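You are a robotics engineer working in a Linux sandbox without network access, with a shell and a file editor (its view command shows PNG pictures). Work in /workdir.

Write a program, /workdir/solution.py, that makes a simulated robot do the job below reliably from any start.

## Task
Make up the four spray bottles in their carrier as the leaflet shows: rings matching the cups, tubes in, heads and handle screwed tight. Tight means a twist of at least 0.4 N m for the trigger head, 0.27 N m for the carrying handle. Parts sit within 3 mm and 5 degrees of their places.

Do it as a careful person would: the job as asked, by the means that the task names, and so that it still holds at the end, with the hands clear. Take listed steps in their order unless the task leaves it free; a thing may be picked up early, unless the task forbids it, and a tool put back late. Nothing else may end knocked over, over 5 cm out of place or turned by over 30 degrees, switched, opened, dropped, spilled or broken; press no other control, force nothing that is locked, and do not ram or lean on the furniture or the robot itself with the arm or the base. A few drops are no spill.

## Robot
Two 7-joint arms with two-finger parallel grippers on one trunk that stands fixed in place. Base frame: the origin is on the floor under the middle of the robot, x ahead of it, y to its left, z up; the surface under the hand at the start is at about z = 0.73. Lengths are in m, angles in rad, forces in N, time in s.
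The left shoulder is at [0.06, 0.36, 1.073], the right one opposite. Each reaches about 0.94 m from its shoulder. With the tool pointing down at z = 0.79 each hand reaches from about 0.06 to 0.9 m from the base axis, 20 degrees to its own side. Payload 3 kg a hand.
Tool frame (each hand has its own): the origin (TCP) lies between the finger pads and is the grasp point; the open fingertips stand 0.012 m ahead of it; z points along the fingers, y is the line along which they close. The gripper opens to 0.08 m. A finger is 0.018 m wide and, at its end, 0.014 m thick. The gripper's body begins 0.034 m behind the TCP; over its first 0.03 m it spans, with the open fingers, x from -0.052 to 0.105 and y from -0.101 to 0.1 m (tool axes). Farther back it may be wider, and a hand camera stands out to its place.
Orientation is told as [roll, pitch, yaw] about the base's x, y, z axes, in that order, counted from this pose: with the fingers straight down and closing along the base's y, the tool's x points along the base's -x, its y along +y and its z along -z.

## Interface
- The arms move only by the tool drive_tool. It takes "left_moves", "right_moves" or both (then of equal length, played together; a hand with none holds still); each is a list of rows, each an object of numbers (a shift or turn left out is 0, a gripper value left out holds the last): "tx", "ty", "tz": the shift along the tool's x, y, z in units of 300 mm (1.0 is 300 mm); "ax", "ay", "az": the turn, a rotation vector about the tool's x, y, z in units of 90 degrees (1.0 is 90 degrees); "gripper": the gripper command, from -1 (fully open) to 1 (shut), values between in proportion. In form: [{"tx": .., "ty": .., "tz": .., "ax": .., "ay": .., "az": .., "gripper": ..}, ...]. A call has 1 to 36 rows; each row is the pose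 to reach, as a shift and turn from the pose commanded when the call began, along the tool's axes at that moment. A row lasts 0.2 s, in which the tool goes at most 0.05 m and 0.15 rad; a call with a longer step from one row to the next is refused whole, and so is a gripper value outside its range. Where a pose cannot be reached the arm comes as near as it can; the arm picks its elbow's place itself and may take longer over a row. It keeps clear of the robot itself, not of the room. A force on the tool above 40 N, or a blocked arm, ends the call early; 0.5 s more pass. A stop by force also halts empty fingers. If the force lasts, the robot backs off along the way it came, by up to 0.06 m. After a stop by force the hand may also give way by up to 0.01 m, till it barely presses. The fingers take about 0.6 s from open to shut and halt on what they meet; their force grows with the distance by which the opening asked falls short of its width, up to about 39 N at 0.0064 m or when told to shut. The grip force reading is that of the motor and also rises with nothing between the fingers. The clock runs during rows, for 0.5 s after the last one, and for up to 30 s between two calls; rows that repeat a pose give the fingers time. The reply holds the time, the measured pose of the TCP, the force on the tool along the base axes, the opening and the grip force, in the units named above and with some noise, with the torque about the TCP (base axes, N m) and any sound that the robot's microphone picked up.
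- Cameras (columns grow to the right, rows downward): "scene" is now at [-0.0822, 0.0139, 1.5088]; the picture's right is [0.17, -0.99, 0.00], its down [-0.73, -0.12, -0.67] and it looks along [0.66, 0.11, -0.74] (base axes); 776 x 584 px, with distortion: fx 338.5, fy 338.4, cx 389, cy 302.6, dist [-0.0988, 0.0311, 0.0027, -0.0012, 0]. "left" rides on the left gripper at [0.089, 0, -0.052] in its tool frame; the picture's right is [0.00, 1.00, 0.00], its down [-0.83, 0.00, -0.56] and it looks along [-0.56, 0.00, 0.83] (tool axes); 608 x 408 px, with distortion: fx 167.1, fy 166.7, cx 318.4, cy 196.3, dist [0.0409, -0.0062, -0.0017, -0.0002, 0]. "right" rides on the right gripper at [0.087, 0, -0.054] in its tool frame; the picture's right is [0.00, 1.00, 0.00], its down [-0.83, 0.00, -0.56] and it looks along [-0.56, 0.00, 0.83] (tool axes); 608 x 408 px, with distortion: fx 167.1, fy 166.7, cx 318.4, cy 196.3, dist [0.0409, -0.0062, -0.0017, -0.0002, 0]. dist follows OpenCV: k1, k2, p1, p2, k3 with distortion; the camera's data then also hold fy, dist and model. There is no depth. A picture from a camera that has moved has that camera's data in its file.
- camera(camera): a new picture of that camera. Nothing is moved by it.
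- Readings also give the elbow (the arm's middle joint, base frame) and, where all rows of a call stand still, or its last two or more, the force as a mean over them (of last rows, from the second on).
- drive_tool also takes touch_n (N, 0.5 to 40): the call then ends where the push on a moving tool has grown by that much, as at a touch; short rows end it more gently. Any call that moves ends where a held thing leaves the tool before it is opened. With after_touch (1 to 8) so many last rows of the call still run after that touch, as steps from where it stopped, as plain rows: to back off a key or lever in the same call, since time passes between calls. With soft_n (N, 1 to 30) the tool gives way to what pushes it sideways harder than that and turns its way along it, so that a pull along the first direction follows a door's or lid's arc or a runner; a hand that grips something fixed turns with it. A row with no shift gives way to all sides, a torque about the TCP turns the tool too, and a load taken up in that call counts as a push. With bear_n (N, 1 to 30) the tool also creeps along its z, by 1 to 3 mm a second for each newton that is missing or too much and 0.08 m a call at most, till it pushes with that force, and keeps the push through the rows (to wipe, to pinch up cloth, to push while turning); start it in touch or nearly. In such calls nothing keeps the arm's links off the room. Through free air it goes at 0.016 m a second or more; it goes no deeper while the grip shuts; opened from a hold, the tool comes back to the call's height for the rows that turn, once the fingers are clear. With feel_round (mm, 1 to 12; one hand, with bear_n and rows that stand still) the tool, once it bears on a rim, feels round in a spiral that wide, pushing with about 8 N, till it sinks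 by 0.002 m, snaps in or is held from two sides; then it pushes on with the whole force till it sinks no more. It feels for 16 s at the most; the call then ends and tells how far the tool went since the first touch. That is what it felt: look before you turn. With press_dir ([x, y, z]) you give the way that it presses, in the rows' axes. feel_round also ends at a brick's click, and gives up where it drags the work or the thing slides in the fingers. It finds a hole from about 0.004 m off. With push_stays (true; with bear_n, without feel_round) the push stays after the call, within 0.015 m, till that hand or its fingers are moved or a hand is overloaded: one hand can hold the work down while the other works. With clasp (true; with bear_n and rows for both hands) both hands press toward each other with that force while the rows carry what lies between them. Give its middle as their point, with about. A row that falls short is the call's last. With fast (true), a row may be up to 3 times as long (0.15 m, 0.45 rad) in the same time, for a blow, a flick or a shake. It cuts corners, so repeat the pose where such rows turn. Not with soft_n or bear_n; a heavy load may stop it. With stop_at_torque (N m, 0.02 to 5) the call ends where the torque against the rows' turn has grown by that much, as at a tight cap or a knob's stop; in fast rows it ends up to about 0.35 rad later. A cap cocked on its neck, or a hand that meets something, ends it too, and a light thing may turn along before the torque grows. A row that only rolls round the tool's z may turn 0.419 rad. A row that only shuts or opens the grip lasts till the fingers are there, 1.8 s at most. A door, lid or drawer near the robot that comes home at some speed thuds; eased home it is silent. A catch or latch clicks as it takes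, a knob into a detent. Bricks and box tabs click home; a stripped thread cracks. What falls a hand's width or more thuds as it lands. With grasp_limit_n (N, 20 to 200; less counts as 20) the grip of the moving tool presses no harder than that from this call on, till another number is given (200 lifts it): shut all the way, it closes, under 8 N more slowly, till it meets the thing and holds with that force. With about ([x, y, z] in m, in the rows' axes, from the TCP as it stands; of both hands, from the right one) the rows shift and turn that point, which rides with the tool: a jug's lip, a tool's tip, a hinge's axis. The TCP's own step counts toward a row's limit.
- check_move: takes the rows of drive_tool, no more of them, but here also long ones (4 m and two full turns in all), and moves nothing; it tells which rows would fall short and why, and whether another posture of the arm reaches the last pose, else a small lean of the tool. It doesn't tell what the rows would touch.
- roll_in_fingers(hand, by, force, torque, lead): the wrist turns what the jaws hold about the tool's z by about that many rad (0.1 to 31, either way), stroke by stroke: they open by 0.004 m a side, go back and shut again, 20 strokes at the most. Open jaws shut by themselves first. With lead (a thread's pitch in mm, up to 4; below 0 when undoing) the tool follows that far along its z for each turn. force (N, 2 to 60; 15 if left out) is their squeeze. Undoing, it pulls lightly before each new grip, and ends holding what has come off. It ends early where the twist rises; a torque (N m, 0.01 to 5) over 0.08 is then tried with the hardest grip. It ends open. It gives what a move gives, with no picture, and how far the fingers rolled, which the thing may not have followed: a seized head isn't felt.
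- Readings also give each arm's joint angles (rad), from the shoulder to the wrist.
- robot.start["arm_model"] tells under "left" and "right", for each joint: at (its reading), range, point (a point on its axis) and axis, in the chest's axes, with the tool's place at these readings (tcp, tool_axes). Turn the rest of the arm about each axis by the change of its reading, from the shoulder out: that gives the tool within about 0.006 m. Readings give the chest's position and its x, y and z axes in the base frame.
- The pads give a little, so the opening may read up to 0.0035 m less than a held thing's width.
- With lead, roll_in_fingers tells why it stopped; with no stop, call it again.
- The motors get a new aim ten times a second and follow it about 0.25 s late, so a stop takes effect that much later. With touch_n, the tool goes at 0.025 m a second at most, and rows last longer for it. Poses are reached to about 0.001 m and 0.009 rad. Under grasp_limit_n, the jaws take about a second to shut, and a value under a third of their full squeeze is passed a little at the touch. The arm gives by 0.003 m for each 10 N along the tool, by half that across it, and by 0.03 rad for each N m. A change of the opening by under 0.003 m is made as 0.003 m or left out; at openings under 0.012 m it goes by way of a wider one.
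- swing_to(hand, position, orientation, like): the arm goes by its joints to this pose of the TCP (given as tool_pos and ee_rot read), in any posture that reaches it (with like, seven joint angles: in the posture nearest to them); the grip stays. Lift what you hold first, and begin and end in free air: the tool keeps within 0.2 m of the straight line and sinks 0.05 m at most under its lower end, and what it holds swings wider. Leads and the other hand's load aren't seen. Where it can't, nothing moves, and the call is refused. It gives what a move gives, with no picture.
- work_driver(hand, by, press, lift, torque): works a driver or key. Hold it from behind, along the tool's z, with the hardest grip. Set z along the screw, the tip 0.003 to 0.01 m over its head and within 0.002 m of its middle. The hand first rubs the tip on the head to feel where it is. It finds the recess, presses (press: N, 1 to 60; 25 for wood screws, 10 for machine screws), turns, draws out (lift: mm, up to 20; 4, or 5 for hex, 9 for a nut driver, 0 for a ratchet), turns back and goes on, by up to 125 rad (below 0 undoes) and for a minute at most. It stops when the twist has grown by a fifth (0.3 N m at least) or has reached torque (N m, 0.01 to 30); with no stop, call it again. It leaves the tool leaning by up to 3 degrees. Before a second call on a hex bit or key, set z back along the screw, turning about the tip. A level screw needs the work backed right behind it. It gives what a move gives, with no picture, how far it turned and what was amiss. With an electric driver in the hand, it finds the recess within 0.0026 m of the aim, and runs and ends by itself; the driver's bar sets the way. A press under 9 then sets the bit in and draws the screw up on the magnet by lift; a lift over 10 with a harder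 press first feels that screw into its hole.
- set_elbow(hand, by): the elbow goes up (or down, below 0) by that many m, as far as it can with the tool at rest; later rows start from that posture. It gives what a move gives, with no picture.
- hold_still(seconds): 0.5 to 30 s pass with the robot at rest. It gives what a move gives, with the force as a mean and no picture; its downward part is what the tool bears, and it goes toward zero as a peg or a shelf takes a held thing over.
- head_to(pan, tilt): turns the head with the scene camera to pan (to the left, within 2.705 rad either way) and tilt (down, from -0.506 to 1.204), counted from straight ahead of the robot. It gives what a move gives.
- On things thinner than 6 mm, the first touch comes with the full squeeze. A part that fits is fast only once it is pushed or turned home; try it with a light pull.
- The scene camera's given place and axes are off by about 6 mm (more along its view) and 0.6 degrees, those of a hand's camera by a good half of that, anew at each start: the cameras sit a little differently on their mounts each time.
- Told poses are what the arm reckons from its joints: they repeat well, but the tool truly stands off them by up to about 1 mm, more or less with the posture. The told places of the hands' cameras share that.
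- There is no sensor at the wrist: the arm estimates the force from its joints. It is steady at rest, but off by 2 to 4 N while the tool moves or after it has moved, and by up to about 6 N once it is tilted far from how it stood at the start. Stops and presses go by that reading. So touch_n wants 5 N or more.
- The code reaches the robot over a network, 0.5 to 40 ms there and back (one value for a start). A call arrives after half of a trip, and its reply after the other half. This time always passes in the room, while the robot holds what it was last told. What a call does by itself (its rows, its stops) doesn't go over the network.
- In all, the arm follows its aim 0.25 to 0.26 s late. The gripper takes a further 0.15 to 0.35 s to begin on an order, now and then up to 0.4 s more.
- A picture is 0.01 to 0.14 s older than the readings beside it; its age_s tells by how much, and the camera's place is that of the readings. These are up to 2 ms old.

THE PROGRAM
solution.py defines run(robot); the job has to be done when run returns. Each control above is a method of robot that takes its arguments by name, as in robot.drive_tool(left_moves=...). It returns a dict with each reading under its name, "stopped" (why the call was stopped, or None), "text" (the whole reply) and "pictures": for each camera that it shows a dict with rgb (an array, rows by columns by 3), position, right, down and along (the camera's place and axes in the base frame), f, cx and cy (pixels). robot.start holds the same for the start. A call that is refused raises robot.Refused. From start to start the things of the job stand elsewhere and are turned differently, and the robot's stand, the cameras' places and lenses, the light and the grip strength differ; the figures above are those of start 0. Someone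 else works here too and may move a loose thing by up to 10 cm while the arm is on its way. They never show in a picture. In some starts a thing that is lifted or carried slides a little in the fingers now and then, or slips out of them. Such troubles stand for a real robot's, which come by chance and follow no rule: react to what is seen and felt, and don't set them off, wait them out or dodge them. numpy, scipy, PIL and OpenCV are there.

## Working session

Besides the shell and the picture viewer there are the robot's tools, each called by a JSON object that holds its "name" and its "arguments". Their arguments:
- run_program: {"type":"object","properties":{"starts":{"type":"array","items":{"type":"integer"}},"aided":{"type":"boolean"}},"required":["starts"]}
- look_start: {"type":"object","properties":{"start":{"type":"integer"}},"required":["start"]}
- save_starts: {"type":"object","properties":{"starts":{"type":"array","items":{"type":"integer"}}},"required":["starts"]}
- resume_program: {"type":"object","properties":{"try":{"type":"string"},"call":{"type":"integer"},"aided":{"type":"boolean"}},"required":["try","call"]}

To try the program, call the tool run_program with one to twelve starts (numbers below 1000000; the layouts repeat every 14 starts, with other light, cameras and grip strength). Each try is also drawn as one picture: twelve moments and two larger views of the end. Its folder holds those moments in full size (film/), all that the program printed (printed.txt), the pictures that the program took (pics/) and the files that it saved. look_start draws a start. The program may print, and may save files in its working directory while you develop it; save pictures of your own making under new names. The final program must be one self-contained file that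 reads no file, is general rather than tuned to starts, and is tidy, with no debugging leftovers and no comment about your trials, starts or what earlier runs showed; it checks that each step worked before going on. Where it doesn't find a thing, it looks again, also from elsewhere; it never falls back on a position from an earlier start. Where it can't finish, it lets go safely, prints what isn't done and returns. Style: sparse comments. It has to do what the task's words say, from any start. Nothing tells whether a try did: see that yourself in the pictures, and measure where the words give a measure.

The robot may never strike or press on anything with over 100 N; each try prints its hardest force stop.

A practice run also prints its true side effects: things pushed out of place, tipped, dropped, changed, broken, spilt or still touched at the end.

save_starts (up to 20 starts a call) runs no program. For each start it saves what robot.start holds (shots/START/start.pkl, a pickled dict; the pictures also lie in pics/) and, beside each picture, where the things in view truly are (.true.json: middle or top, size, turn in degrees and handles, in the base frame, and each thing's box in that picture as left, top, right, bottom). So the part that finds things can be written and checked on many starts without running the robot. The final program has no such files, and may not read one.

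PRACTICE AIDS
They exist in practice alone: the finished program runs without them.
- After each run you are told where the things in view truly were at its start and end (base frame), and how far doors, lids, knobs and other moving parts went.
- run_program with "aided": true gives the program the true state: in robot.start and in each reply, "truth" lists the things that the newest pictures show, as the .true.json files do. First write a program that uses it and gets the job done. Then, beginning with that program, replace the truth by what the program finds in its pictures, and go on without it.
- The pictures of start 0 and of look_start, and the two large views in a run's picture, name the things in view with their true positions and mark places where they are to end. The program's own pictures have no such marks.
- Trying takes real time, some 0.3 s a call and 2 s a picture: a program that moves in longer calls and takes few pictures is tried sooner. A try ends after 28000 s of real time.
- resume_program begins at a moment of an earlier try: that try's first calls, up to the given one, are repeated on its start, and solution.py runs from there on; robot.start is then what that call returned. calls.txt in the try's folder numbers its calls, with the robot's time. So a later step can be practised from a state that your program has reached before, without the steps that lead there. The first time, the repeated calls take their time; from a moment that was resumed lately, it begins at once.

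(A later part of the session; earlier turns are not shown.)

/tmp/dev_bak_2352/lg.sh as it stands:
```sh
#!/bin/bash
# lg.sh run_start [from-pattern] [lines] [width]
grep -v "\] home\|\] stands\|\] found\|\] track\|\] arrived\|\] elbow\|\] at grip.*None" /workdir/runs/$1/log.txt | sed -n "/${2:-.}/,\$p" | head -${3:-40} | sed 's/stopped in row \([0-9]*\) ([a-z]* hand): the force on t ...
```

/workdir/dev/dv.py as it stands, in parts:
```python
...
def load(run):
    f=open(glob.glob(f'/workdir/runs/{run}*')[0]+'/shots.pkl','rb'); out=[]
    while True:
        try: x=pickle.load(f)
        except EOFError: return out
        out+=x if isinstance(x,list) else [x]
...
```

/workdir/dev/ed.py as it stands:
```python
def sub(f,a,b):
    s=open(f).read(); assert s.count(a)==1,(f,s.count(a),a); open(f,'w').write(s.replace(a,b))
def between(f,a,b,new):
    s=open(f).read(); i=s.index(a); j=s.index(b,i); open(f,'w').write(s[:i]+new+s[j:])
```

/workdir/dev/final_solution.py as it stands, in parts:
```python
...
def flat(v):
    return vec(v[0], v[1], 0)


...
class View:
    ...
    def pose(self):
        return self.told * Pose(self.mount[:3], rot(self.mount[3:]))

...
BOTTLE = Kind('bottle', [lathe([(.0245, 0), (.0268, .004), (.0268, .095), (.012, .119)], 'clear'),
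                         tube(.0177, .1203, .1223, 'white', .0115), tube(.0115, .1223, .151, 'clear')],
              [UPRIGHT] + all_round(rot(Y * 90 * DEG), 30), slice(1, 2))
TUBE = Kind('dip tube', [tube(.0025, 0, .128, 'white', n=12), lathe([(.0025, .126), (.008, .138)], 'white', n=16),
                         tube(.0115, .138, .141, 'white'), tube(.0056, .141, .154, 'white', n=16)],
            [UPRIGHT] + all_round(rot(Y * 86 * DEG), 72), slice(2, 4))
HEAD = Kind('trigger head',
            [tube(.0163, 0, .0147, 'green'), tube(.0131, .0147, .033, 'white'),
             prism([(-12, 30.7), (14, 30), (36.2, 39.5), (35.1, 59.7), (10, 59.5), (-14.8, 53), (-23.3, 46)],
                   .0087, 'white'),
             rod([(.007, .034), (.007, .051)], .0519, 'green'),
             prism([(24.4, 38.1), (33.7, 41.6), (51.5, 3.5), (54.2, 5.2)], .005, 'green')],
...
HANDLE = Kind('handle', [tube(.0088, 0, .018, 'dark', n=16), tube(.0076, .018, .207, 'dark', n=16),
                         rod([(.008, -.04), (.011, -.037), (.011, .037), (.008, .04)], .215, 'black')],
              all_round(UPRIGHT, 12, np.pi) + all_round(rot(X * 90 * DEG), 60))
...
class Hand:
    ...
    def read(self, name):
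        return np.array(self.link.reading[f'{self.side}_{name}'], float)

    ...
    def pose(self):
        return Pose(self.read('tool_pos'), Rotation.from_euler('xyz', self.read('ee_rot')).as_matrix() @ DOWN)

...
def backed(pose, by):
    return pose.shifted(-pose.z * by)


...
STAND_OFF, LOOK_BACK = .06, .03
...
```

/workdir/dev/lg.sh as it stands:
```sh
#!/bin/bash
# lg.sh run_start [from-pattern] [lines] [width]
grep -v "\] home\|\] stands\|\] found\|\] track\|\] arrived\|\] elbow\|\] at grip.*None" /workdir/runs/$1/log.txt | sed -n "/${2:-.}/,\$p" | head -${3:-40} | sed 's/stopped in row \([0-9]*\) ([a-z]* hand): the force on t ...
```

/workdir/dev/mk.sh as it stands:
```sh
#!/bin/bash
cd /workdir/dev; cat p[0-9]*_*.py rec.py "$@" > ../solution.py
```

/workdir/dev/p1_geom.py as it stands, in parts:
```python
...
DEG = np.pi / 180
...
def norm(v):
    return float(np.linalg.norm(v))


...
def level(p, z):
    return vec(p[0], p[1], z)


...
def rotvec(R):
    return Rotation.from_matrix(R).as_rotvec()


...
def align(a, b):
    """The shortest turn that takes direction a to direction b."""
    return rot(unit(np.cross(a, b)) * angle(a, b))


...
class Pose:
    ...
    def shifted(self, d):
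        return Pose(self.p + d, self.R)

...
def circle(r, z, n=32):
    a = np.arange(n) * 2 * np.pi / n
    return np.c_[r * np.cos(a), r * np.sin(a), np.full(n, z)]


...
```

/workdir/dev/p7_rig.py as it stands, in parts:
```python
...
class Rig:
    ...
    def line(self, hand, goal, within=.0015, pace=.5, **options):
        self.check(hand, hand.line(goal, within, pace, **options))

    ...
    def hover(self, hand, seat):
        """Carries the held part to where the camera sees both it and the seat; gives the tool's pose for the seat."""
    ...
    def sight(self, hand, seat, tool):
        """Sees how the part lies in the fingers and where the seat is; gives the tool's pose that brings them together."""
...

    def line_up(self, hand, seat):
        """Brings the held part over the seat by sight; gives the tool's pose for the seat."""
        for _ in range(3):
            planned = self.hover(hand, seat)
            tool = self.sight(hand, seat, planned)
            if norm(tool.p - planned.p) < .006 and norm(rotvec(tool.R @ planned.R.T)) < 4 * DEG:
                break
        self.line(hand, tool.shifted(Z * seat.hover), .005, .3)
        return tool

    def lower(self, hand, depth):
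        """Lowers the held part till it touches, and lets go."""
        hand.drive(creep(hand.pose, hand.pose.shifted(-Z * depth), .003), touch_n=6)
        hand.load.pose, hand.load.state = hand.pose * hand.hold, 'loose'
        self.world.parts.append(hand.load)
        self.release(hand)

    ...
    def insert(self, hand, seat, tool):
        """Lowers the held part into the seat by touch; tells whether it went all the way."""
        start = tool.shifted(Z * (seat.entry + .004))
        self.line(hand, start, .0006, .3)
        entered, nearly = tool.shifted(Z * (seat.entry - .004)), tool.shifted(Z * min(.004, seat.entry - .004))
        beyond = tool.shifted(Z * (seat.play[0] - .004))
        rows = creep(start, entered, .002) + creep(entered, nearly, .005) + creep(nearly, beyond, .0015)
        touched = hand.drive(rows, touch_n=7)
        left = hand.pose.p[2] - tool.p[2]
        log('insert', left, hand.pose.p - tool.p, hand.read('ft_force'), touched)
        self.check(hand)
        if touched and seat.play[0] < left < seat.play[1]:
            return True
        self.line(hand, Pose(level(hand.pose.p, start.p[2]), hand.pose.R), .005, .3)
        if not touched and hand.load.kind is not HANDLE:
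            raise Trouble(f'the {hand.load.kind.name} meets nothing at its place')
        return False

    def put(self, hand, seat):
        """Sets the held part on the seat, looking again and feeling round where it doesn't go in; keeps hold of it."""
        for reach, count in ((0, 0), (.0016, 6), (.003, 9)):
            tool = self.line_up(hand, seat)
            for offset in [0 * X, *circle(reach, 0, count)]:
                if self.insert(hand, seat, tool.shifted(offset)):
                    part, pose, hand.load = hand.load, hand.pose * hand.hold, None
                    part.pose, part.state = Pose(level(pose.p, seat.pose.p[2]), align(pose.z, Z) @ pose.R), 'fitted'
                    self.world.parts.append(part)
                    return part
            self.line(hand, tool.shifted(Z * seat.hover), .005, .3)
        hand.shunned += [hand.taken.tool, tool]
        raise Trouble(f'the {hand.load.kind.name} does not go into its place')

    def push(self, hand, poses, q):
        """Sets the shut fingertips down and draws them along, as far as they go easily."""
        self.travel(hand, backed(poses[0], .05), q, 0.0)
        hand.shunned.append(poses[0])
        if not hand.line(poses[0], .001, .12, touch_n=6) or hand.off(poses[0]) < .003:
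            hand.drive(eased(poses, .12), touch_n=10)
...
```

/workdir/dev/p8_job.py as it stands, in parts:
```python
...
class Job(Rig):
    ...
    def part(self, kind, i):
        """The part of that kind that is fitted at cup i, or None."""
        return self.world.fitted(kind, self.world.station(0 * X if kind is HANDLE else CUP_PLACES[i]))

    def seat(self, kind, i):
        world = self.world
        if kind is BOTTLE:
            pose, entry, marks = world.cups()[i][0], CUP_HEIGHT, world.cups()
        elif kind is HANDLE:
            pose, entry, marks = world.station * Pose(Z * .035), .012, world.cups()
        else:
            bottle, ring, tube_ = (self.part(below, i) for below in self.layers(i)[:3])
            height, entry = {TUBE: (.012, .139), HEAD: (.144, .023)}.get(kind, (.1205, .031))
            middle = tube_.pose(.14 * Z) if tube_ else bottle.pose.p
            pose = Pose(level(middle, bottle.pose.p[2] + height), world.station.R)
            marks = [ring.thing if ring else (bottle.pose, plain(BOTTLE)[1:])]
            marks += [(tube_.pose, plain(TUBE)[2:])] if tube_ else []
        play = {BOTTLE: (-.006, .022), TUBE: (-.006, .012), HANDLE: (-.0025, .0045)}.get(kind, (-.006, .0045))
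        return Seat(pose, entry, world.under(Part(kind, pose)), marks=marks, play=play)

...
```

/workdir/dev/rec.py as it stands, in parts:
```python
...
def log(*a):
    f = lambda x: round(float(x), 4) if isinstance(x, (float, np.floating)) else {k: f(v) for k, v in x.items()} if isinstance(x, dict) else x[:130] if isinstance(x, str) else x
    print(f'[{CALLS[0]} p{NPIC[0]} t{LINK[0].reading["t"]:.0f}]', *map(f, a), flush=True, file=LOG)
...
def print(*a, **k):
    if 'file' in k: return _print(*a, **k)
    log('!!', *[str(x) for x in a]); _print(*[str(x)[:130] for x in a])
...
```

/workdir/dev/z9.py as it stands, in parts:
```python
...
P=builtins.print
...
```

```bash
cd /workdir/dev; grep -n "def refine_marks" -A32 p5_world.py; grep -n "def refine_hold" -A16 p5_world.py; grep -n "def verify" -A22 p5_world.py; cat p3_models.py | sed -n 1,165p
```

```text
418:def refine_marks(view, marks, others):
419-    """The common shift of some things from where they are thought to be, and the share that agrees."""
420-    def sights(x):
421-        moved = [(pose.shifted(x), solids) for pose, solids in marks]
422-        return [(view, *mark, others + [m for m in moved if m is not mark]) for mark in moved]
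423-
424-    return fit(np.zeros(3), [.002, .002, .0005], sights, (5, 3, 2, 1.5))[:2]
390:def refine_hold(view, tool, kind, hold):
391-    """How a part lies in the fingers, where it can slide, swing and roll between the pads, and the share that agrees."""
392-    by_bar = kind is HANDLE and abs(hold.R[1, 0]) < .5
393-    sigma = vec(.003, .0004, .003, .008, .01 if kind is TUBE else .08, .008, .05)
394-
395-    def pose(x):
396-        return Pose(x[:3], rot(x[3:6])) * hold.turned(hold.R[:, 0 if by_bar else 2] * x[6], 0 * X if by_bar else None)
397-
398-    def attempt(x, z, swing, roll, reaches, spread=sigma):
399-        x, agreement, _ = fit(vec(x, 0, z, 0, swing, 0, roll), spread,
400-                              lambda x: [(view, tool * pose(x), plain(kind), [])], reaches, np.zeros(7))
401-        return agreement - .025 * min(norm(x / sigma), 4 + norm(x / spread)), pose(x), agreement
402-
403-    swings = (0,) if kind is TUBE else (0, .07, -.07)
404-    slides, rolls = ((0, .003, -.003), (0, .04, -.04, .08, -.08)) if by_bar else ((0,), (0,))
405-    tries = [attempt(0, 0, 0, 0, (7, 5, 3, 2, 1.5))]
406-    tries += [attempt(*start, (3, 2, 1.5)) for start in product(slides, (0, .003), swings, rolls)]
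347:def verify(world, part, views, shift, tilt=None, reaches=(6, 4, 3, 2, 1.5)):
348-    """As refine, by colours and by plain edges too, since pale parts may not stand out."""
349-    shown = part.kind.top if part.state == 'fitted' else slice(None)
350-    (one, by_colour), (other, by_edges) = (refine(world, part, views, solids[shown], shift, tilt, reaches)
351-                                           for solids in (part.kind.solids, plain(part.kind)))
352-    return one if by_colour > .5 else other, (by_colour + by_edges) / 2
353-
354-
355-def settle(world, part, views):
356-    """As verify, but a tube is also tried end for end and moved along its axis, which look much the same."""
357-    start, found = part.pose, []
358-    for flip, slide in product((0, np.pi), (0, .007, -.007, .014, -.014)) if part.kind is TUBE else [(0, 0)]:
359-        part.pose = start.turned(start.R[:, 0] * flip, start(part.kind.middle)).shifted(start.z * slide)
360-        pose, agreement = verify(world, part, views, .005, None, (8, 5, 3, 2, 1.5))
361-        seen = sum(len(contour(view, pose, plain(part.kind), world.things([part]))[0]) for view in views)
362-        found.append((agreement * seen, pose, agreement))
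363-    return max(found, key=lambda f: f[0])[1:]
364-
365-
366-def is_gone(world, part, view):
367-    """Whether the view shows a part's place well, but not the part."""
368-    points = contour(view, *part.thing, world.things([part]))[0]
369-    in_sight = len(points) > 50 and norm(part.middle - view.pose.p) < .35


def prism(outline, half, colour=None):
    """An outline in x and z, given in mm, drawn out along y."""
    return Solid([[x / 1000, y, z / 1000] for x, z in outline for y in (-half, half)], colour)


def rod(profile, z, colour=None):
    """A turned piece along x."""
    return Solid(np.vstack([circle(r, x, 16) for r, x in profile])[:, ::-1] + [0, 0, z], colour)


def block(x, y, z, colour=None):
    return Solid(box(x, y, z), colour)


def placed(solid, pose):
    return Solid(pose(solid.verts), solid.colour)


@lru_cache(None)
def ball(r):
    return [lathe([(r * np.cos(a), r * np.sin(a)) for a in np.linspace(-1.3, 1.3, 5)], n=10)]


# The gripper, in its tool frame.
PALM = [Solid(np.vstack([box((-.018, .018), (-.101, .101), [-.034]), box((-.032, .032), (-.035, .035), [-.1]),
                         box((-.023, .023), (-.103, .103), (-.09, -.126))])),
        block((-.052, -.02), (-.016, .016), (-.08, -.045)),
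        prism([(74, -65), (100, -49), (114, -69), (89, -84)], .015),
        prism([(25, -90), (85, -68), (85, -78), (25, -101)], .005)]
WRIST = [tube(.046, -.295, -.1, n=16), block((-.03, .03), (-.09, 0), (-.16, -.11))]
LENS = Pose([.088, 0, -.053], axes([-.56, 0, .83], [-.83, 0, -.56]))
WIDEST = .08


@lru_cache(None)
def fingers(gap, grow=0.0):
    out = []
    for side in (1, -1):
        def slab(half, y0, y1, z):
            return box((-half - grow, half + grow), side * (gap / 2 + vec(y0 - grow, y1 + grow)), z)
        out += [Solid(slab(.009, 0, .014, (-.007, .012 + grow))),
                Solid(np.r_[slab(.009, .007, .016, [-.005]), slab(.0105, .007, .027, [-.034])])]
    return out


def pads(gap):
    return [block((-.0085, .0085), side * (gap / 2 + vec(0, .0085)), (-.0067, .0088), 'black') for side in (1, -1)]


class Kind:
    """A sort of part, with its origin at its foot and z along its axis.

    turns are the ways in which it can rest; top picks the solids that show once it is fitted."""

    def __init__(self, name, solids, turns, top=slice(None)):
        self.name, self.solids, self.top, self.skin = name, solids, top, np.vstack([s.skin for s in solids])
        self.middle = (self.skin.min(0) + self.skin.max(0)) / 2
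        self.rests = [Pose(-level(R @ self.middle, (self.skin @ R[2]).min()), R) for R in turns]
        self.round = all(norm(s.middle[:2]) < 1e-6 and np.allclose(s.high[0], s.high[1]) for s in solids)

    def distance(self, a, b):
        turn = angle(a.z, b.z) if self.round else norm(rotvec(a.R @ b.R.T))
        return max(norm(a(self.middle) - b(self.middle)), .05 * turn)


def all_round(R, count, span=2 * np.pi):
    return [rot(Z * span * i / count) @ R for i in range(count)]


UPRIGHT = np.eye(3)
COLOURS = ('blue', 'green', 'red', 'yellow')
RINGS = {colour: Kind(colour + ' ring', [tube(.021, 0, .013, colour, .0132)], [UPRIGHT]) for colour in COLOURS}
BOTTLE = Kind('bottle', [lathe([(.0245, 0), (.0268, .004), (.0268, .095), (.012, .119)], 'clear'),
                         tube(.0177, .1203, .1223, 'white', .0115), tube(.0115, .1223, .151, 'clear')],
              [UPRIGHT] + all_round(rot(Y * 90 * DEG), 30), slice(1, 2))
TUBE = Kind('dip tube', [tube(.0025, 0, .128, 'white', n=12), lathe([(.0025, .126), (.008, .138)], 'white', n=16),
                         tube(.0115, .138, .141, 'white'), tube(.0056, .141, .154, 'white', n=16)],
            [UPRIGHT] + all_round(rot(Y * 86 * DEG), 72), slice(2, 4))
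HEAD = Kind('trigger head',
            [tube(.0163, 0, .0147, 'green'), tube(.0131, .0147, .033, 'white'),
             prism([(-12, 30.7), (14, 30), (36.2, 39.5), (35.1, 59.7), (10, 59.5), (-14.8, 53), (-23.3, 46)],
                   .0087, 'white'),
             rod([(.007, .034), (.007, .051)], .0519, 'green'),
             prism([(24.4, 38.1), (33.7, 41.6), (51.5, 3.5), (54.2, 5.2)], .005, 'green')],
            all_round(rot(X * 99 * DEG), 24) + all_round(rot(-X * 99 * DEG), 24) + all_round(UPRIGHT, 12))
HANDLE = Kind('handle', [tube(.0088, 0, .018, 'dark', n=16), tube(.0076, .018, .207, 'dark', n=16),
                         rod([(.008, -.04), (.011, -.037), (.011, .037), (.008, .04)], .215, 'black')],
              all_round(UPRIGHT, 12, np.pi) + all_round(rot(X * 90 * DEG), 60))

# The work place, with the origin on the board under the carrier's middle.
BOARD_Z, BOARD_THICKNESS = .741, .011
CUP_PLACES = [vec(.0525 * x, .0525 * y, .006) for x, y in ((1, 1), (1, -1), (-1, 1), (-1, -1))]
CUP_HEIGHT = .0405
CUP = {colour: [tube(.032, 0, CUP_HEIGHT, colour, .0287)] for colour in COLOURS}
DESK = ((-.245, .55), (-.6, .6))
BOARD = ((-.22, .12), (-.43, .43))
BOARD_TOP = [block(*BOARD, (-.001, 0), 'any')]
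STUD = [tube(.014, 0, .031, n=12), tube(.004, .031, .045, n=12)]
HOMES = [(HANDLE, vec(.05, .385, 0))] + [(TUBE, vec(.09, -.1975 - .055 * i, 0)) for i in range(4)]
TRAY = [block((-.101, .101), (-.101, .101), (0, .009))]
RACK = [block((.076, .104), (-.39, -.17), (0, .0605)), placed(tube(.014, 0, .035, n=12), Pose(HOMES[0][1]))]
FIXTURE = TRAY + RACK + STUD
FIXTURE += [placed(tube(.011, 0, .008, n=12), Pose([x, y, 0])) for x in (-.11, -.01) for y in (-.22, -.355)]
LEAFLET = [block((0, .002), (-.21, .21), (0, .302), 'any')]
LEAFLET_FOOT = [block((0, .15), (-.21, .21), (0, .003))]


class Grip:
    """A way to hold a part, across its axis at a height, leaning from straight down toward or away from the camera."""

    def __init__(self, height, lean, width, opening, cost=0.0, turn=0, shallow=0.0, spins=1, pose=None, stand_off=.06):
        self.pose = (pose or Pose(Z * height, rot(Z * turn * DEG))) * Pose(R=rot(Y * lean * DEG) @ DOWN) * Pose(-Z * shallow)
        self.width, self.opening, self.cost, self.lean, self.stand_off = width, opening, cost, lean, stand_off
        self.variants = [Pose(R=R) * self.pose for R in all_round(UPRIGHT, spins)]


def tip_depth(lean):
    return .012 * np.cos(lean * DEG) + .009 * abs(np.sin(lean * DEG))


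def both_ways(*leans):
    return sorted({sign * lean for lean in leans for sign in (1, -1)})


FLATS = [Grip(.048, lean, .0177, .036, turn=turn) for lean in both_ways(0, 12, 24, 34) for turn in (0, 180)]
BAR_GRIPS = [Grip(.214, lean, .021, .046, turn=turn) for lean in both_ways(0, 12, 25) for turn in (0, 180)]
BAR_GRIPS += [Grip(0, 0, .021, .046, .2, pose=Pose(Z * .215, rot(X * roll * DEG) @ rot(Z * turn * DEG)))
              for roll in both_ways(12, 25) for turn in (0, 180)]
STEM_GRIPS = [Grip(height, lean, .0155, .036, .2, turn, .0065) for height, leans in ((.168, (45, 57)), (.18, (72, 90)))
              for lean in both_ways(*leans) for turn in (90, -90)]
STEADYING = [Grip(height, lean, .053, .074, cost, shallow=.005, spins=72, stand_off=stand_off)
             for stand_off, cost in ((.05, 0), (.02, .3))
             for height, lean in ((.085, -68), (.085, 80), (.07, 80), (.075, 90))]
GRIPS = {BOTTLE: [Grip(.139, lean, .0235, .048, spins=24) for lean in both_ways(0, 15, 30, 45, 60, 75, 90)]
         + [Grip(height, lean, .053, .078, 1.0, shallow=.006, spins=48)
            for lean in both_ways(63, 74, 90, 106) for height in (.022, .05, .08)],
         TUBE: [Grip(.1425 + tip_depth(lean), lean, .01, .03, spins=24) for lean in both_ways(0, 12, 24, 36)]
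         + [Grip(.143 + tip_depth(lean), lean, .01, .03, .2, shallow=.003, spins=24) for lean in both_ways(52, 70, 86)],
         HEAD: [Grip(.007, lean, .0306, .038, cost + {60: 1.0, 72: .2}.get(abs(lean), 0), turn + roll, shallow)
                for lean in both_ways(60, 72, 85, 100) for turn in (90, -90)
                for shallow, roll, cost in ((.002, 0, 0), (.005, 0, .25), (.005, 10, .6), (.005, -10, .6),
                                            (.0075, 0, 1.0))] + FLATS,
         HANDLE: BAR_GRIPS + STEM_GRIPS}
for ring in RINGS.values():
    GRIPS[ring] = [Grip(.0018 + tip_depth(lean), lean, .0405, .06, spins=24) for lean in both_ways(0, 15, 30, 42)]
    GRIPS[ring] += [Grip(.008, lean, .0405, .06, 1.0, spins=24) for lean in both_ways(65, 90)]


def across_head(x, z, slope, width, opening):
    """Grips on a lying head that do for shifting it, though not for fitting it."""
    return [Grip(0, lean, width, opening, cost, shallow=shallow,
                 pose=Pose([x, 0, z], rot(X * side * roll * DEG) @ axes(side * Y, flip * rot(-Y * slope * DEG) @ X)))
            for lean in both_ways(0, 18, 36) for side in (1, -1) for flip in (1, -1) for roll in (0, -9)
            for shallow, cost in ((.005, .5), (.009, 1.2))]


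MAKESHIFT = {HEAD: across_head(.001, .0295, 90, .059, .076) + across_head(.0455, .0165, 35, .0076, .017),
             BOTTLE: [Grip(height, lean, .053, .068, 1.2, shallow=.005, spins=48)
                      for lean in both_ways(55, 66, 74, 82, 98, 116) for height in (.014, .035, .06, .085)],
             TUBE: [Grip(height, lean, .004, .02, 1.0, shallow=shallow, spins=24) for lean in both_ways(55, 70, 86, 105, 122)
                    for height, shallow in ((.025, .01), (.06, .0085), (.09, .007), (.112, .006))],
             HANDLE: [Grip(height, lean, .0155, .034, 1.0, turn, .0065) for lean in both_ways(55, 72, 90)
                      for turn in (90, -90) for height in (.03, .06, .09, .12, .15)]}
```

```bash
cd /workdir/dev; mkdir -p bak2; cp p[0-9]*_*.py bak2/; cat > e4.py <<'EOF'
from ed import *
f='p7_rig.py'
between(f,"    def line_up(self","    def lower(self",'''    def line_up(self, hand, seat, tool=None):
        """Brings the held part over the seat by sight, anew or from the tool's last pose for it; gives the new pose."""
        if tool:
            self.line(hand, backed(tool.shifted(Z * seat.hover), LOOK_BACK))
        for again in range(3):
            planned = self.hover(hand, seat) if again or not tool else tool
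            tool = self.sight(hand, seat, planned)
            if norm(tool.p - planned.p) < .006 and norm(rotvec(tool.R @ planned.R.T)) < 4 * DEG:
                break
        self.line(hand, tool.shifted(Z * seat.hover), .005, .3)
        return tool

''')
sub(f,'''"""Lowers the held part into the seat by touch; tells whether it went all the way."""''','''"""Lowers the held part into the seat by touch; gives how far short it stopped, 0 if it is home."""''')
sub(f,'''        if touched and seat.play[0] < left < seat.play[1]:
            return True
''','''        if touched and seat.play[0] < left < seat.play[1]:
            return 0
''')
sub(f,'''meets nothing at its place')
        return False
''','''meets nothing at its place')
        return left if left > seat.play[1] else np.inf
''')
between(f,"    def put(self","        hand.shunned += [hand.taken.tool, tool]",'''    def put(self, hand, seat):
        """Sets the held part on the seat and keeps hold of it.

        Where it doesn't go in, the hand looks again and feels round the spot at which it went deepest."""
        tool, deepest = None, 0 * X
        for reach, count in ((0, 0), (.0016, 6), (.003, 9), (.0016, 6)):
            tool, shorts = self.line_up(hand, seat, tool), []
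            offsets = deepest + np.vstack([0 * X, circle(reach, 0, count)])
            for offset in offsets:
                shorts.append(self.insert(hand, seat, tool.shifted(offset)))
                if not shorts[-1]:
                    part, pose, hand.load = hand.load, hand.pose * hand.hold, None
                    part.pose, part.state = Pose(level(pose.p, seat.pose.p[2]), align(pose.z, Z) @ pose.R), 'fitted'
                    self.world.parts.append(part)
                    return part
            deepest = offsets[np.array(shorts) <= min(shorts) + .0012].mean(0)
            log('deepest', deepest)
            self.line(hand, tool.shifted(Z * seat.hover), .005, .3)
''')
sub('p8_job.py',"play = {BOTTLE: (-.006, .022), TUBE: (-.006, .012), HANDLE: (-.0025, .0045)}.get(kind, (-.006, .0045))",
 "play = -.0025 if kind is HANDLE else -.006, {BOTTLE: .022, TUBE: .012, HEAD: .0045, HANDLE: .0045}.get(kind, .008)")
EOF
python3 e4.py; grep -n "def circle" -A5 p1_geom.py; grep -n "class Pose" -A45 p1_geom.py | grep -n "def "; grep -n "=== step 14 \|=== step 5 " ../runs/034_start115/log.txt; cat x0.py
python3 - <<'EOF'
import re,glob,collections
for d in sorted(glob.glob('/workdir/runs/03[0-4]_*')):
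    try: L=open(d+'/log.txt').read().split('\n')
    except: continue
    out=[];cur=None
    for l in L:
        m=re.search(r'=== step \d+ (\w+) (.*) (\d) cpu',l)
        if m:
            cur=[m.group(1),m.group(2),0]; out.append(cur)
        elif '] insert' in l and cur: cur[2]+=1
    s=collections.defaultdict(list)
    for a,b,n in out:
        if a=='fit': s[b.split()[-1]].append(n)
    print(d[-12:],dict(s))
EOF
```

```text
105:def circle(r, z, n=32):
106-    a = np.arange(n) * 2 * np.pi / n
107-    return np.c_[r * np.cos(a), r * np.sin(a), np.full(n, z)]
108-
109-
110-def box(x, y, z):
2:78-    def __init__(self, p=(0, 0, 0), R=np.eye(3)):
5:81-    def __mul__(self, other):
8:84-    def __call__(self, points):
11:87-    def inv(self):
14:90-    def shifted(self, d):
17:93-    def turned(self, w, about=None):
21:97-    def toward(self, other, share):
25:101-    def z(self):
29:105-def circle(r, z, n=32):
34:110-def box(x, y, z):
41:117-    def __init__(self, verts, colour=None, bore=None):
122:[160 p33 t243] === step 5 fit green ring 1 cpu 22 wall 319
343:[450 p74 t637] === step 14 fit trigger head 0 cpu 49 wall 876

030_start101 {'bottle': [1, 1, 1, 1], 'ring': [1, 1, 1, 1], 'tube': [1, 1, 1, 1], 'head': [5, 7, 1, 1], 'handle': [9]}
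030_start103 {'bottle': [1, 1, 1, 1], 'ring': [1, 1, 1, 0, 1], 'tube': [1, 1, 1, 1], 'head': [1, 1, 1, 1], 'handle': [2]}
030_start105 {'bottle': [4, 18, 1, 1, 1], 'ring': [0, 8, 1, 1, 1], 'tube': [1, 1, 1, 1], 'head': [1, 2, 1, 0, 7], 'handle': [0, 1]}
030_start107 {'bottle': [1, 1, 1, 1], 'ring': [1, 1, 1, 1], 'tube': [1, 1, 1, 1], 'head': [1, 1, 1, 1], 'handle': [2]}
031_start100 {'bottle': [1, 1, 1, 1, 0, 0, 0, 0, 0, 0, 0, 0, 0, 0], 'ring': [0, 0, 1, 1, 1, 1]}
031_start102 {'bottle': [1, 1, 1, 1], 'ring': [1, 1, 1, 1], 'tube': [1, 1, 1, 1], 'head': [4, 3, 1, 2], 'handle': [1]}
031_start106 {'bottle': [1, 1, 1, 1], 'ring': [1, 1, 1, 1], 'tube': [1, 1, 1, 1], 'head': [1, 0, 1, 4, 7], 'handle': [1]}
031_start111 {'bottle': [1, 1, 1, 14], 'ring': [2, 1, 0, 0, 1, 1], 'tube': [1, 1, 1, 1], 'head': [1, 2, 7, 1, 1], 'handle': [2]}
/031_start98 {'bottle': [1, 1, 1, 0, 1], 'ring': [1, 1, 1, 1], 'tube': [1, 1, 1, 1], 'head': [1, 7, 1, 8], 'handle': [1]}
032_start100 {'tube': [1, 0]}
033_start104 {'bottle': [1, 1, 1, 1], 'ring': [1, 1, 1, 1], 'tube': [1, 1, 1, 1], 'head': [1, 2, 1, 15], 'handle': [1]}
033_start108 {'bottle': [1, 1, 1, 4], 'ring': [2, 1, 1, 1], 'tube': [1, 1, 1, 1], 'head': [1, 1, 1, 1], 'handle': [1]}
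033_start109 {'bottle': [1, 1, 1, 1], 'ring': [1, 1, 1, 1], 'tube': [1, 1, 1, 1], 'head': [11, 1, 1, 1], 'handle': [1]}
033_start110 {'bottle': [1, 1, 1, 1], 'ring': [1, 1, 1, 1], 'tube': [1, 1, 1, 1], 'head': [1, 1, 1, 2], 'handle': [1]}
/033_start99 {'bottle': [1, 1, 1, 1], 'ring': [1, 1, 1, 1], 'tube': [1, 1, 1, 1], 'head': [1, 7, 1, 0, 0, 0, 1], 'handle': [1]}
034_start112 {'bottle': [1, 1, 1, 0, 1], 'ring': [2, 1, 1, 1], 'tube': [1, 1, 1, 1], 'head': [7, 1, 1, 3], 'handle': [1]}
034_start115 {'bottle': [1, 1, 1, 1], 'ring': [1, 18, 1, 1, 0, 1], 'tube': [1, 1, 1, 1], 'head': [1, 1, 1, 1, 1, 1, 5, 1, 0, 1, 18, 2], 'handle': [0, 1]}
034_start119 {'bottle': [1, 1, 1, 1], 'ring': [1, 1, 1, 1], 'tube': [1, 1, 1, 1], 'head': [4, 1, 1, 1], 'handle': [1]}
034_start121 {'bottle': [1, 1, 1, 1], 'ring': [0, 1, 1, 1, 1], 'tube': [1, 1, 1, 1], 'head': [2, 1, 1, 7], 'handle': [1]}
034_start125 {'bottle': [1, 1, 1, 1], 'ring': [1, 1, 1, 2], 'tube': [1, 1, 1, 1], 'head': [1, 1, 1, 3], 'handle': [1]}
```

```bash
cd /workdir/dev; cat > z8.py <<'EOF'
import re,glob,pickle,numpy as np
np.set_printoptions(precision=1,suppress=True,linewidth=200)
def shots(d):
    f=open(d+'/shots.pkl','rb');out=[]
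    while True:
        try: p=pickle.load(f)
        except EOFError: return out
        out.append(p.get('pose'))
for d in sorted(glob.glob('/workdir/runs/03[0134]_*')):
    L=open(d+'/log.txt').read().split('\n'); P=shots(d)
    cur=None
    def flush():
        if cur and cur['kind'].startswith('trigger') and cur['ins']:
            n=len(cur['ins']); ok=cur['ins'][-1][0]<.0045
            k=n-1
            off=np.zeros(2) if k in(0,1,8) else 1.6*np.array([np.cos((k-2)*np.pi/3),np.sin((k-2)*np.pi/3)]) if k<8 else 3*np.array([np.cos((k-9)*2*np.pi/9),np.sin((k-9)*2*np.pi/9)])
            p,R=P[cur['ins'][-1][1]-1]
            z=R[:2,2]/np.linalg.norm(R[:2,2]); y=np.array([-z[1],z[0]])
            print(d[-8:],cur['i'],cur['side'][0],cur['lean'],'n',n,ok,'along/left',np.array([off@z,off@y]),'world',off,'marks',cur['marks'],[round(a*1000) for a,_ in cur['ins']])
    for l in L:
        m=re.search(r'=== step \d+ (\w+) (.*) (\d) cpu',l)
        if m:
            flush(); cur=dict(kind=m.group(2),i=m.group(3),ins=[],marks=None) if m.group(1)=='fit' else None
        elif cur:
            m=re.search(r'\] pick .* (left|right) \[.*\] (-?\d+) ',l)
            if m: cur['side'],cur['lean']=m.groups()
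            m=re.search(r' p(\d+) t\d+\] insert (\S+)',l)
            if m: cur['ins'].append((float(m.group(2)),int(m.group(1))))
            m=re.search(r'\] marks \[(.*)\] (\S+)',l)
            if m: cur['marks']=(np.array(m.group(1).split(),float)[:2]*1000,round(float(m.group(2)),1))
    flush()
EOF
python3 z8.py | sed 's/array//; s/  */ /g' | cut -c1-170
```

```text
start101 0 l -60 n 5 True along/left [-1.4 -0.8] world [-0.8 1.4] marks (([-1.6, -2.5]), 0.6) [7, 7, 8, 8, 1]
start101 1 r 85 n 7 True along/left [-1.4 0.8] world [-0.8 -1.4] marks (([0., 0.]), 0.0) [7, 7, 7, 7, 7, 7, 1]
start101 2 r 85 n 1 True along/left [0. 0.] world [0. 0.] marks (([0., 0.]), 0.0) [1]
start101 3 l 85 n 1 True along/left [0. 0.] world [0. 0.] marks (([0., 0.]), 0.0) [0]
start103 0 l 72 n 1 True along/left [0. 0.] world [0. 0.] marks (([0., 0.]), 0.0) [1]
start103 1 r 85 n 1 True along/left [0. 0.] world [0. 0.] marks (([0., 0.]), 0.0) [1]
start103 2 r 72 n 1 True along/left [0. 0.] world [0. 0.] marks (([0., 0.]), 0.0) [1]
start103 3 r 85 n 1 True along/left [0. 0.] world [0. 0.] marks (([0., 0.]), 0.0) [1]
start105 0 l -85 n 1 True along/left [0. 0.] world [0. 0.] marks (([-0.6, 0.4]), 0.6) [1]
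start105 1 r 85 n 2 True along/left [0. 0.] world [0. 0.] marks (([0., 0.]), 0.0) [6, 1]
start105 2 l -85 n 1 True along/left [0. 0.] world [0. 0.] marks (([-1.4, 0.9]), 0.5) [2]
start105 3 l 85 n 7 True along/left [-1.6 -0. ] world [-0.8 -1.4] marks (([0., 0.]), 0.0) [6, 6, 6, 7, 7, 6, 1]
start107 0 l 85 n 1 True along/left [0. 0.] world [0. 0.] marks (([0., 0.]), 0.0) [1]
start107 1 r 85 n 1 True along/left [0. 0.] world [0. 0.] marks (([0., 0.]), 0.0) [1]
start107 2 r 72 n 1 True along/left [0. 0.] world [0. 0.] marks (([0., 0.]), 0.0) [1]
start107 3 r -85 n 1 True along/left [0. 0.] world [0. 0.] marks (([0.5, 0.3]), 0.5) [2]
start102 0 l -72 n 4 True along/left [-1.6 0.4] world [0.8 1.4] marks (([ 0.7, -1.9]), 0.9) [8, 6, 8, 2]
start102 1 r -72 n 3 True along/left [-0.6 -1.5] world [1.6 0. ] marks (([-0. , 0.2]), 0.8) [8, 8, 2]
start102 2 r 85 n 1 True along/left [0. 0.] world [0. 0.] marks (([0., 0.]), 0.0) [1]
start102 3 r 85 n 2 True along/left [0. 0.] world [0. 0.] marks (([0., 0.]), 0.0) [7, 1]
start106 0 l -85 n 1 True along/left [0. 0.] world [0. 0.] marks (([-1.3, 0.1]), 0.6) [0]
start106 1 r 85 n 1 True along/left [0. 0.] world [0. 0.] marks (([0., 0.]), 0.0) [1]
start106 2 r 85 n 4 True along/left [-0.8 1.4] world [0.8 1.4] marks (([0., 0.]), 0.0) [7, 7, 7, 2]
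start106 3 l 72 n 7 True along/left [-1.6 0. ] world [-0.8 -1.4] marks (([0., 0.]), 0.0) [6, 7, 7, 7, 9, 7, 1]
start111 0 r -60 n 1 False along/left [0. 0.] world [0. 0.] marks (([-0.2, -0. ]), 0.6) [13]
start111 0 l -72 n 2 True along/left [0. 0.] world [0. 0.] marks (([-1. , -1.8]), 0.7) [9, 3]
start111 1 r -72 n 7 True along/left [-1.4 0.8] world [-0.8 -1.4] marks (([-0.7, 1.1]), 0.8) [7, 7, 7, 7, 7, 7, 1]
start111 2 l -85 n 1 True along/left [0. 0.] world [0. 0.] marks (([-1.3, 1.9]), 0.4) [3]
start111 3 l 85 n 1 True along/left [0. 0.] world [0. 0.] marks (([0., 0.]), 0.0) [1]
_start98 0 l -85 n 1 True along/left [0. 0.] world [0. 0.] marks (([-0.5, -0.4]), 0.6) [1]
_start98 1 r -72 n 7 True along/left [-1.1 1.1] world [-0.8 -1.4] marks (([-1. , 1.1]), 0.8) [7, 7, 7, 7, 7, 7, 1]
_start98 2 r 85 n 1 True along/left [0. 0.] world [0. 0.] marks (([0., 0.]), 0.0) [1]
_start98 3 r -85 n 8 True along/left [-0.8 -1.4] world [ 0.8 -1.4] marks (([ 0., -1.]), 0.4) [10, 10, 10, 10, 10, 7, 7, 1]
start104 0 l -85 n 1 True along/left [0. 0.] world [0. 0.] marks (([-0.1, -0.5]), 0.5) [1]
start104 1 r -85 n 2 True along/left [0. 0.] world [0. 0.] marks (([-1. , -1.3]), 0.6) [8, 2]
start104 2 l -85 n 1 True along/left [0. 0.] world [0. 0.] marks (([-1.3, -0.6]), 0.5) [2]
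start104 3 l 85 n 15 True along/left [-2.2 2.1] world [-2.8 -1. ] marks (([0., 0.]), 0.0) [9, 9, 9, 9, 9, 9, 9, 9, 9, 10, 9, 9, 8, 6, 1]
start108 0 l 72 n 1 True along/left [0. 0.] world [0. 0.] marks (([0., 0.]), 0.0) [1]
start108 1 r -85 n 1 True along/left [0. 0.] world [0. 0.] marks (([-0.5, -0.9]), 0.6) [2]
start108 2 r 85 n 1 True along/left [0. 0.] world [0. 0.] marks (([0., 0.]), 0.0) [1]
start108 3 r 85 n 1 True along/left [0. 0.] world [0. 0.] marks (([0., 0.]), 0.0) [2]
start109 0 l -72 n 11 True along/left [-2.6 1.5] world [2.3 1.9] marks (([-1.8, -2.9]), 0.6) [7, 8, 8, 8, 8, 8, 11, 8, 7, 7, 1]
start109 1 r 85 n 1 True along/left [0. 0.] world [0. 0.] marks (([0., 0.]), 0.0) [0]
start109 2 r 72 n 1 True along/left [0. 0.] world [0. 0.] marks (([0., 0.]), 0.0) [1]
start109 3 l 85 n 1 True along/left [0. 0.] world [0. 0.] marks (([0., 0.]), 0.0) [0]
start110 0 l 85 n 1 True along/left [0. 0.] world [0. 0.] marks (([0., 0.]), 0.0) [1]
start110 1 r -72 n 1 True along/left [0. 0.] world [0. 0.] marks (([-0.3, 1.9]), 0.8) [1]
start110 2 r 85 n 1 True along/left [0. 0.] world [0. 0.] marks (([0., 0.]), 0.0) [1]
start110 3 l 85 n 2 True along/left [0. 0.] world [0. 0.] marks (([0., 0.]), 0.0) [9, 1]
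_start99 0 l -72 n 1 True along/left [0. 0.] world [0. 0.] marks (([ 0.8, -1.9]), 0.8) [1]
_start99 1 r 85 n 7 True along/left [-1.2 1.1] world [-0.8 -1.4] marks (([0., 0.]), 0.0) [7, 7, 7, 7, 7, 7, 1]
_start99 2 r 85 n 1 True along/left [0. 0.] world [0. 0.] marks (([0., 0.]), 0.0) [0]
_start99 3 l -85 n 1 True along/left [0. 0.] world [0. 0.] marks (([ 0.7, -1.7]), 0.6) [1]
start112 0 l -72 n 7 True along/left [1.6 0. ] world [-0.8 -1.4] marks (([ 0.3, -1.3]), 0.9) [7, 7, 7, 7, 7, 7, 1]
start112 1 r 85 n 1 True along/left [0. 0.] world [0. 0.] marks (([0., 0.]), 0.0) [2]
start112 2 r 85 n 1 True along/left [0. 0.] world [0. 0.] marks (([0., 0.]), 0.0) [1]
start112 3 r -85 n 3 True along/left [ 0.4 -1.5] world [1.6 0. ] marks (([-0.4, -2.7]), 0.6) [9, 8, 3]
start115 0 l -72 n 1 False along/left [0. 0.] world [0. 0.] marks (([ 0.8, -3.1]), 0.8) [7]
start115 0 l 72 n 1 False along/left [0. 0.] world [0. 0.] marks (([0., 0.]), 0.0) [9]
start115 0 l -72 n 1 False along/left [0. 0.] world [0. 0.] marks (([ 0.8, -4.2]), 0.8) [7]
start115 0 l 72 n 1 False along/left [0. 0.] world [0. 0.] marks (([0., 0.]), 0.0) [11]
start115 0 l -72 n 1 False along/left [0. 0.] world [0. 0.] marks (([ 0.8, -4.5]), 0.7) [7]
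start115 0 l 72 n 1 False along/left [0. 0.] world [0. 0.] marks (([0., 0.]), 0.0) [10]
start115 0 l -72 n 5 True along/left [-1.5 -0.4] world [-0.8 1.4] marks (([ 0.8, -4.1]), 0.8) [8, 8, 7, 8, 1]
start115 1 r 85 n 1 True along/left [0. 0.] world [0. 0.] marks (([0., 0.]), 0.0) [1]
start115 2 l 85 n 1 True along/left [0. 0.] world [0. 0.] marks (([0., 0.]), 0.0) [0]
start115 3 r 85 n 18 False along/left [-1.1 -2.8] world [ 2.3 -1.9] marks (([0., 0.]), 0.0) [10, 10, 10, 10, 10, 13, 10, 8, 10, 10, 10, 10, 12, 13, 12, 10, 7, 7]
start115 3 r -85 n 2 True along/left [0. 0.] world [0. 0.] marks (([ 0.5, -3.8]), 0.4) [7, 2]
start119 0 l -85 n 4 True along/left [-1.6 -0. ] world [0.8 1.4] marks (([0.4, 1.3]), 0.5) [7, 6, 7, 1]
start119 1 r 85 n 1 True along/left [0. 0.] world [0. 0.] marks (([0., 0.]), 0.0) [1]
start119 2 l -85 n 1 True along/left [0. 0.] world [0. 0.] marks (([0.9, 1.1]), 0.6) [1]
start119 3 r -85 n 1 True along/left [0. 0.] world [0. 0.] marks (([ 1. , -0.7]), 0.5) [1]
start121 0 l 85 n 2 True along/left [0. 0.] world [0. 0.] marks (([-0.2, 1.9]), 0.4) [6, 1]
start121 1 r 85 n 1 True along/left [0. 0.] world [0. 0.] marks (([0., 0.]), 0.0) [2]
start121 2 r 72 n 1 True along/left [0. 0.] world [0. 0.] marks (([0., 0.]), 0.0) [2]
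start121 3 r -85 n 7 True along/left [-1.6 0.3] world [-0.8 -1.4] marks (([-0.3, 0.4]), 0.5) [7, 7, 7, 7, 7, 6, 1]
start125 0 r -60 n 1 True along/left [0. 0.] world [0. 0.] marks (([ 0.7, -1.4]), 0.8) [2]
start125 1 r 85 n 1 True along/left [0. 0.] world [0. 0.] marks (([0., 0.]), 0.0) [1]
start125 2 r 85 n 1 True along/left [0. 0.] world [0. 0.] marks (([0., 0.]), 0.0) [2]
start125 3 l 85 n 3 True along/left [ 1.2 -1.1] world [1.6 0. ] marks (([0., 0.]), 0.0) [5, 5, 0]
```

```bash
cd /workdir/dev; cat > e4.py <<'EOF'
from ed import *
f='p7_rig.py'
sub(f,'''        tool, deepest = None, 0 * X
        for reach, count in ((0, 0), (.0016, 6), (.003, 9), (.0016, 6)):
            tool, shorts = self.line_up(hand, seat, tool), []
''','''        tool = self.line_up(hand, seat)
        deepest = -.0007 * flat(tool.z)
        for reach, count in ((0, 0), (.0016, 6), (.003, 9), (.0016, 6)):
            tool, shorts = self.line_up(hand, seat, tool) if count else tool, []
''')
EOF
python3 e4.py; cat > x3.py <<'EOF'
RESUME=('034_start115',14); LAST=15
EOF
./mk.sh x3.py; cat sim.py | head -50
```

```text
"""kinematic stand-in: runs the real Job with perception stubbed"""
from dv import *
import builtins
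W=pickle.load(open('/workdir/dev/worlds.pkl','rb'))
VERB=[0]; CUR=[None]
def log(*a):
    if VERB[0]: builtins.print('   [t%.0f]'%CUR[0].link.robot.t,*[round(float(x),4) if isinstance(x,(float,np.floating)) else x for x in a],flush=True)
import dv; dv.log=log; dv.verify=lambda w,part,*a:(part.pose,1)
NOTES=[]
def note(*a):
    s='t%.0f '%CUR[0].link.robot.t+' '.join(str(x) for x in a); NOTES.append(s)
    if VERB[0]: builtins.print('!!',s,flush=True)
dv.print=note
class Fake:
    class Refused(Exception): pass
    def __init__(s,n):
        s.start=pickle.load(open(f'/workdir/shots/{n%14}/start.pkl','rb')); st=s.start
        s.ch={k:Chain(st['arm_model'][k],Pose(st['chest position'],np.transpose(st['chest axes']))) for k in SIDES}
        s.q={k:np.array(st[k+'_joint angles'],float) for k in SIDES}; s.gap=dict.fromkeys(SIDES,.08); s.t=0; s.tw=0; s.worst=(1,)
        s.start=dict(st,**s.reading())
    def fk(s,k):
        p,R,_,_=s.ch[k].forward(s.q[k][None]); return Pose(p[0],R[0])
    def reading(s,stopped=None,text=''):
        r=dict(t=s.t,stopped=stopped,text=text)
        for k in SIDES:
            P=s.fk(k); both=all(g<.06 for g in s.gap.values())
            r.update({k+'_tool_pos':P.p,k+'_ee_rot':Rotation.from_matrix(P.R@DOWN.T).as_euler('xyz'),k+'_joint angles':s.q[k].copy(),k+'_finger_gap':s.gap[k],k+'_ft_force':np.zeros(3),
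                      k+'_torque':vec(0,0,(1 if s.gap[k]<.03 else -1)*1.2*(both and s.tw<-.7))})
        return r
    def poses(s,k,rows):
        P=s.fk(k); return [P*Pose(vec(r['tx'],r['ty'],r['tz'])*.3,rot(vec(r['ax'],r['ay'],r['az'])*np.pi/2)) for r in rows]
    def drive_tool(s,left_moves=None,right_moves=None,touch_n=None,**o):
        k='left' if left_moves else 'right'; rows=left_moves or right_moves; job=CUR[0]; hand=job.hands[k=='right']
        ps=s.poses(k,rows); prev=s.fk(k)
        if len(rows)>36: raise s.Refused('rows')
        for a,b in zip([prev]+ps,ps):
            w=rotvec(a.R.T@b.R); roll=norm(w[:2])<1e-3 and norm(a.p-b.p)<1e-4
            if norm(a.p-b.p)>.0505 or norm(w)>(.42 if roll else .152): raise s.Refused('step %.3f %.3f'%(norm(a.p-b.p),norm(w)))
            s.t+=max(.2,norm(a.p-b.p)/.025 if touch_n else 0)
            if all(g<.06 for g in s.gap.values()) and job.hands[0].taken and job.hands[1].taken: s.tw+=rotvec(b.R@a.R.T)[2]
        qs=s.ch[k].track(ps,s.q[k]); s.q[k]=qs[-1]; s.t+=.7
        if job.world and job.audit:
            room=Room(job.world); care,job.world.care=job.world.care,0
            c=min(room.clearance(p,(),s.ch[k],q) for p,q in list(zip(ps,qs))[::2]); job.world.care=care
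            s.worst=min(s.worst,(round(c,4),k,job.tag))
        if 'gripper' in rows[-1]:
            g=(1-rows[-1]['gripper'])/2*.08; s.t+=.7*(len(rows)==1)
            s.gap[k]=max(g,hand.taken.grip.width) if hand.taken else g
        short=norm(s.fk(k).p-ps[-1].p)>.004
        if short: note('SHORT',k,ps[-1].p,qs[-1].round(2))
```

{"name": "resume_program", "arguments": {"try": "034_start115", "call": 450}}

```text
start 115: the program ran to its end; ended at 711 s after 48 calls; force stops 0; side effects: none; picture: runs/035_start115/film.png
truly, at the start (base frame, m): clear bottle middle [0.523, 0.058, 0.816], turned -59.0 degrees; red neck ring middle [0.737, 0.156, 0.747], turned -134.0 degrees; dip tube middle [0.831, -0.243, 0.818], turned -90.0 degrees; clear bottle middle [0.763, 0.281, 0.816], turned 81.0 degrees; blue neck ring middle [0.512, 0.237, 0.744], turned 27.0 degrees; dip tube middle [0.83, -0.297, 0.818], turned -90.0 degrees; clear bottle middle [0.824, 0.1, 0.816], turned -123.0 degrees; yellow neck ring middle [0.666, 0.357, 0.747], turned -58.0 degrees; dip tube middle [0.83, -0.352, 0.818], turned -90.0 degrees; clear bottle middle [0.906, 0.245, 0.805], turned 5.0 degrees; green neck ring middle [0.663, 0.282, 0.747], turned 43.0 degrees; dip tube middle [0.83, -0.408, 0.818], turned -90.0 degrees; trigger head middle [0.552, -0.095, 0.754], turned -93.0 degrees; trigger head middle [0.662, -0.45, 0.754], turned -117.0 degrees; trigger head middle [0.538, -0.425, 0.754], turned 0.0 degrees; trigger head middle [0.753, -0.333, 0.754], turned 34.0 degrees
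truly, at the end (base frame, m): clear bottle middle [0.794, -0.098, 0.822], turned -75.0 degrees; red neck ring middle [0.687, 0.008, 0.874], turned -60.0 degrees; dip tube middle [0.794, 0.008, 0.836], turned -104.0 degrees; clear bottle middle [0.687, -0.095, 0.822], turned -22.0 degrees; blue neck ring middle [0.794, 0.008, 0.874], turned 107.0 degrees; dip tube middle [0.793, -0.099, 0.836], turned -89.0 degrees; clear bottle middle [0.793, 0.009, 0.822], turned -124.0 degrees; yellow neck ring middle [0.688, -0.094, 0.874], turned -22.0 degrees; dip tube middle [0.689, 0.008, 0.836], turned -72.0 degrees; clear bottle middle [0.688, 0.008, 0.822], turned -112.0 degrees; green neck ring middle [0.795, -0.099, 0.874], turned -91.0 degrees; dip tube middle [0.686, -0.094, 0.836], turned -60.0 degrees; trigger head middle [0.778, 0.004, 0.921], turned 17.0 degrees; trigger head middle [0.662, -0.45, 0.754], turned -117.0 degrees; trigger head middle [0.538, -0.425, 0.754], turned 0.0 degrees; trigger head middle [0.753, -0.333, 0.754], turned 34.0 degrees
```

```bash
cd /workdir/dev; ./lg.sh 035_start115 "=== step 14" 40 170 | grep -v route; timeout 400 python3 sim.py 6 2>&1 | tail -20 | cut -c1-200
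```

```text
p15 t637] === step 14 fit trigger head 0 cpu 1 wall 986
p15 t637] pick trigger head left [ .5513 -.0945 .7548] -72 .0306 1.8538 1.0
p16 t650] confirm trigger head [ .552 -.0957 .7538] [ .0007 -.0012 -.001 ] [ .8101 -.5969 .3245] .8533
p16 t650] room .0045
p16 t655] gap .0308 .0306
p17 t667] hold trigger head [-.001 .0011 -.0011] [-1.9096 .1854 -1.0427] .7667
p17 t667] marks [ .0009 -.0032 .0011] .7402
p17 t673] insert .0074 [-. -.0005 .0074] [ .8 .5 -2. ] touch 11
p17 t674] deepest [-.0002 .0006 . ]
p18 t677] hold trigger head [.0006 .0002 .0004] [ .3122 -.3705 .2627] .8958
p18 t677] marks [ .0009 -.0042 .0009] .7634
p18 t684] insert .0068 [ .0007 -.0004 .0068] [ .4 1.6 -.5] touch 12
p18 t690] insert .0069 [-.0001 -.0004 .0069] [ .6 .8 -3.6] touch 10
p18 t696] insert .007 [ . -.0002 .007 ] [ .5 1.5 -3.4] touch 12
p18 t701] insert .0075 [.0009 .0001 .0075] [-.6 -.6 .3] touch 10
p18 t708] insert .0014 [ .0005 -.0007 .0014] [ .9 -.6 -1.6] touch 14
p19 t711] confirm trigger head [.7793 .0041 .9206] [-.0003 .0012 .0004] [ .0664 -.0322 -.3903] .6864
p19 t711] === step 15 run_down trigger head 0 cpu 6 wall 1104
p19 t711] end cpu 6 wall 1104
L6 t1929 cpu33 worst(0.03, 'left', 'bearings') {'fit': 1553}
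      t220 fit: bottle at the green cup: the bottle does not go into its place
      t404 fit: bottle at the green cup: the bottle does not go into its place
      t591 fit: bottle at the green cup: the bottle does not go into its place
      t775 fit: bottle at the green cup: the bottle does not go into its place
      t960 fit: bottle at the green cup: the bottle does not go into its place
      t1149 fit: bottle at the green cup: the bottle does not go into its place
      t1339 fit: bottle at the green cup: the bottle does not go into its place
      t1528 fit: bottle at the green cup: the bottle does not go into its place
      t1719 fit: bottle at the green cup: the bottle does not go into its place
      t1910 fit: bottle at the green cup: the bottle does not go into its place
      t1929 not done: fit: bottle at the green cup; fit: bottle at the blue cup; fit: bottle at the yellow cup; fit: bottle at the red cup; fit: blue ring at the blue cup; fit:
```

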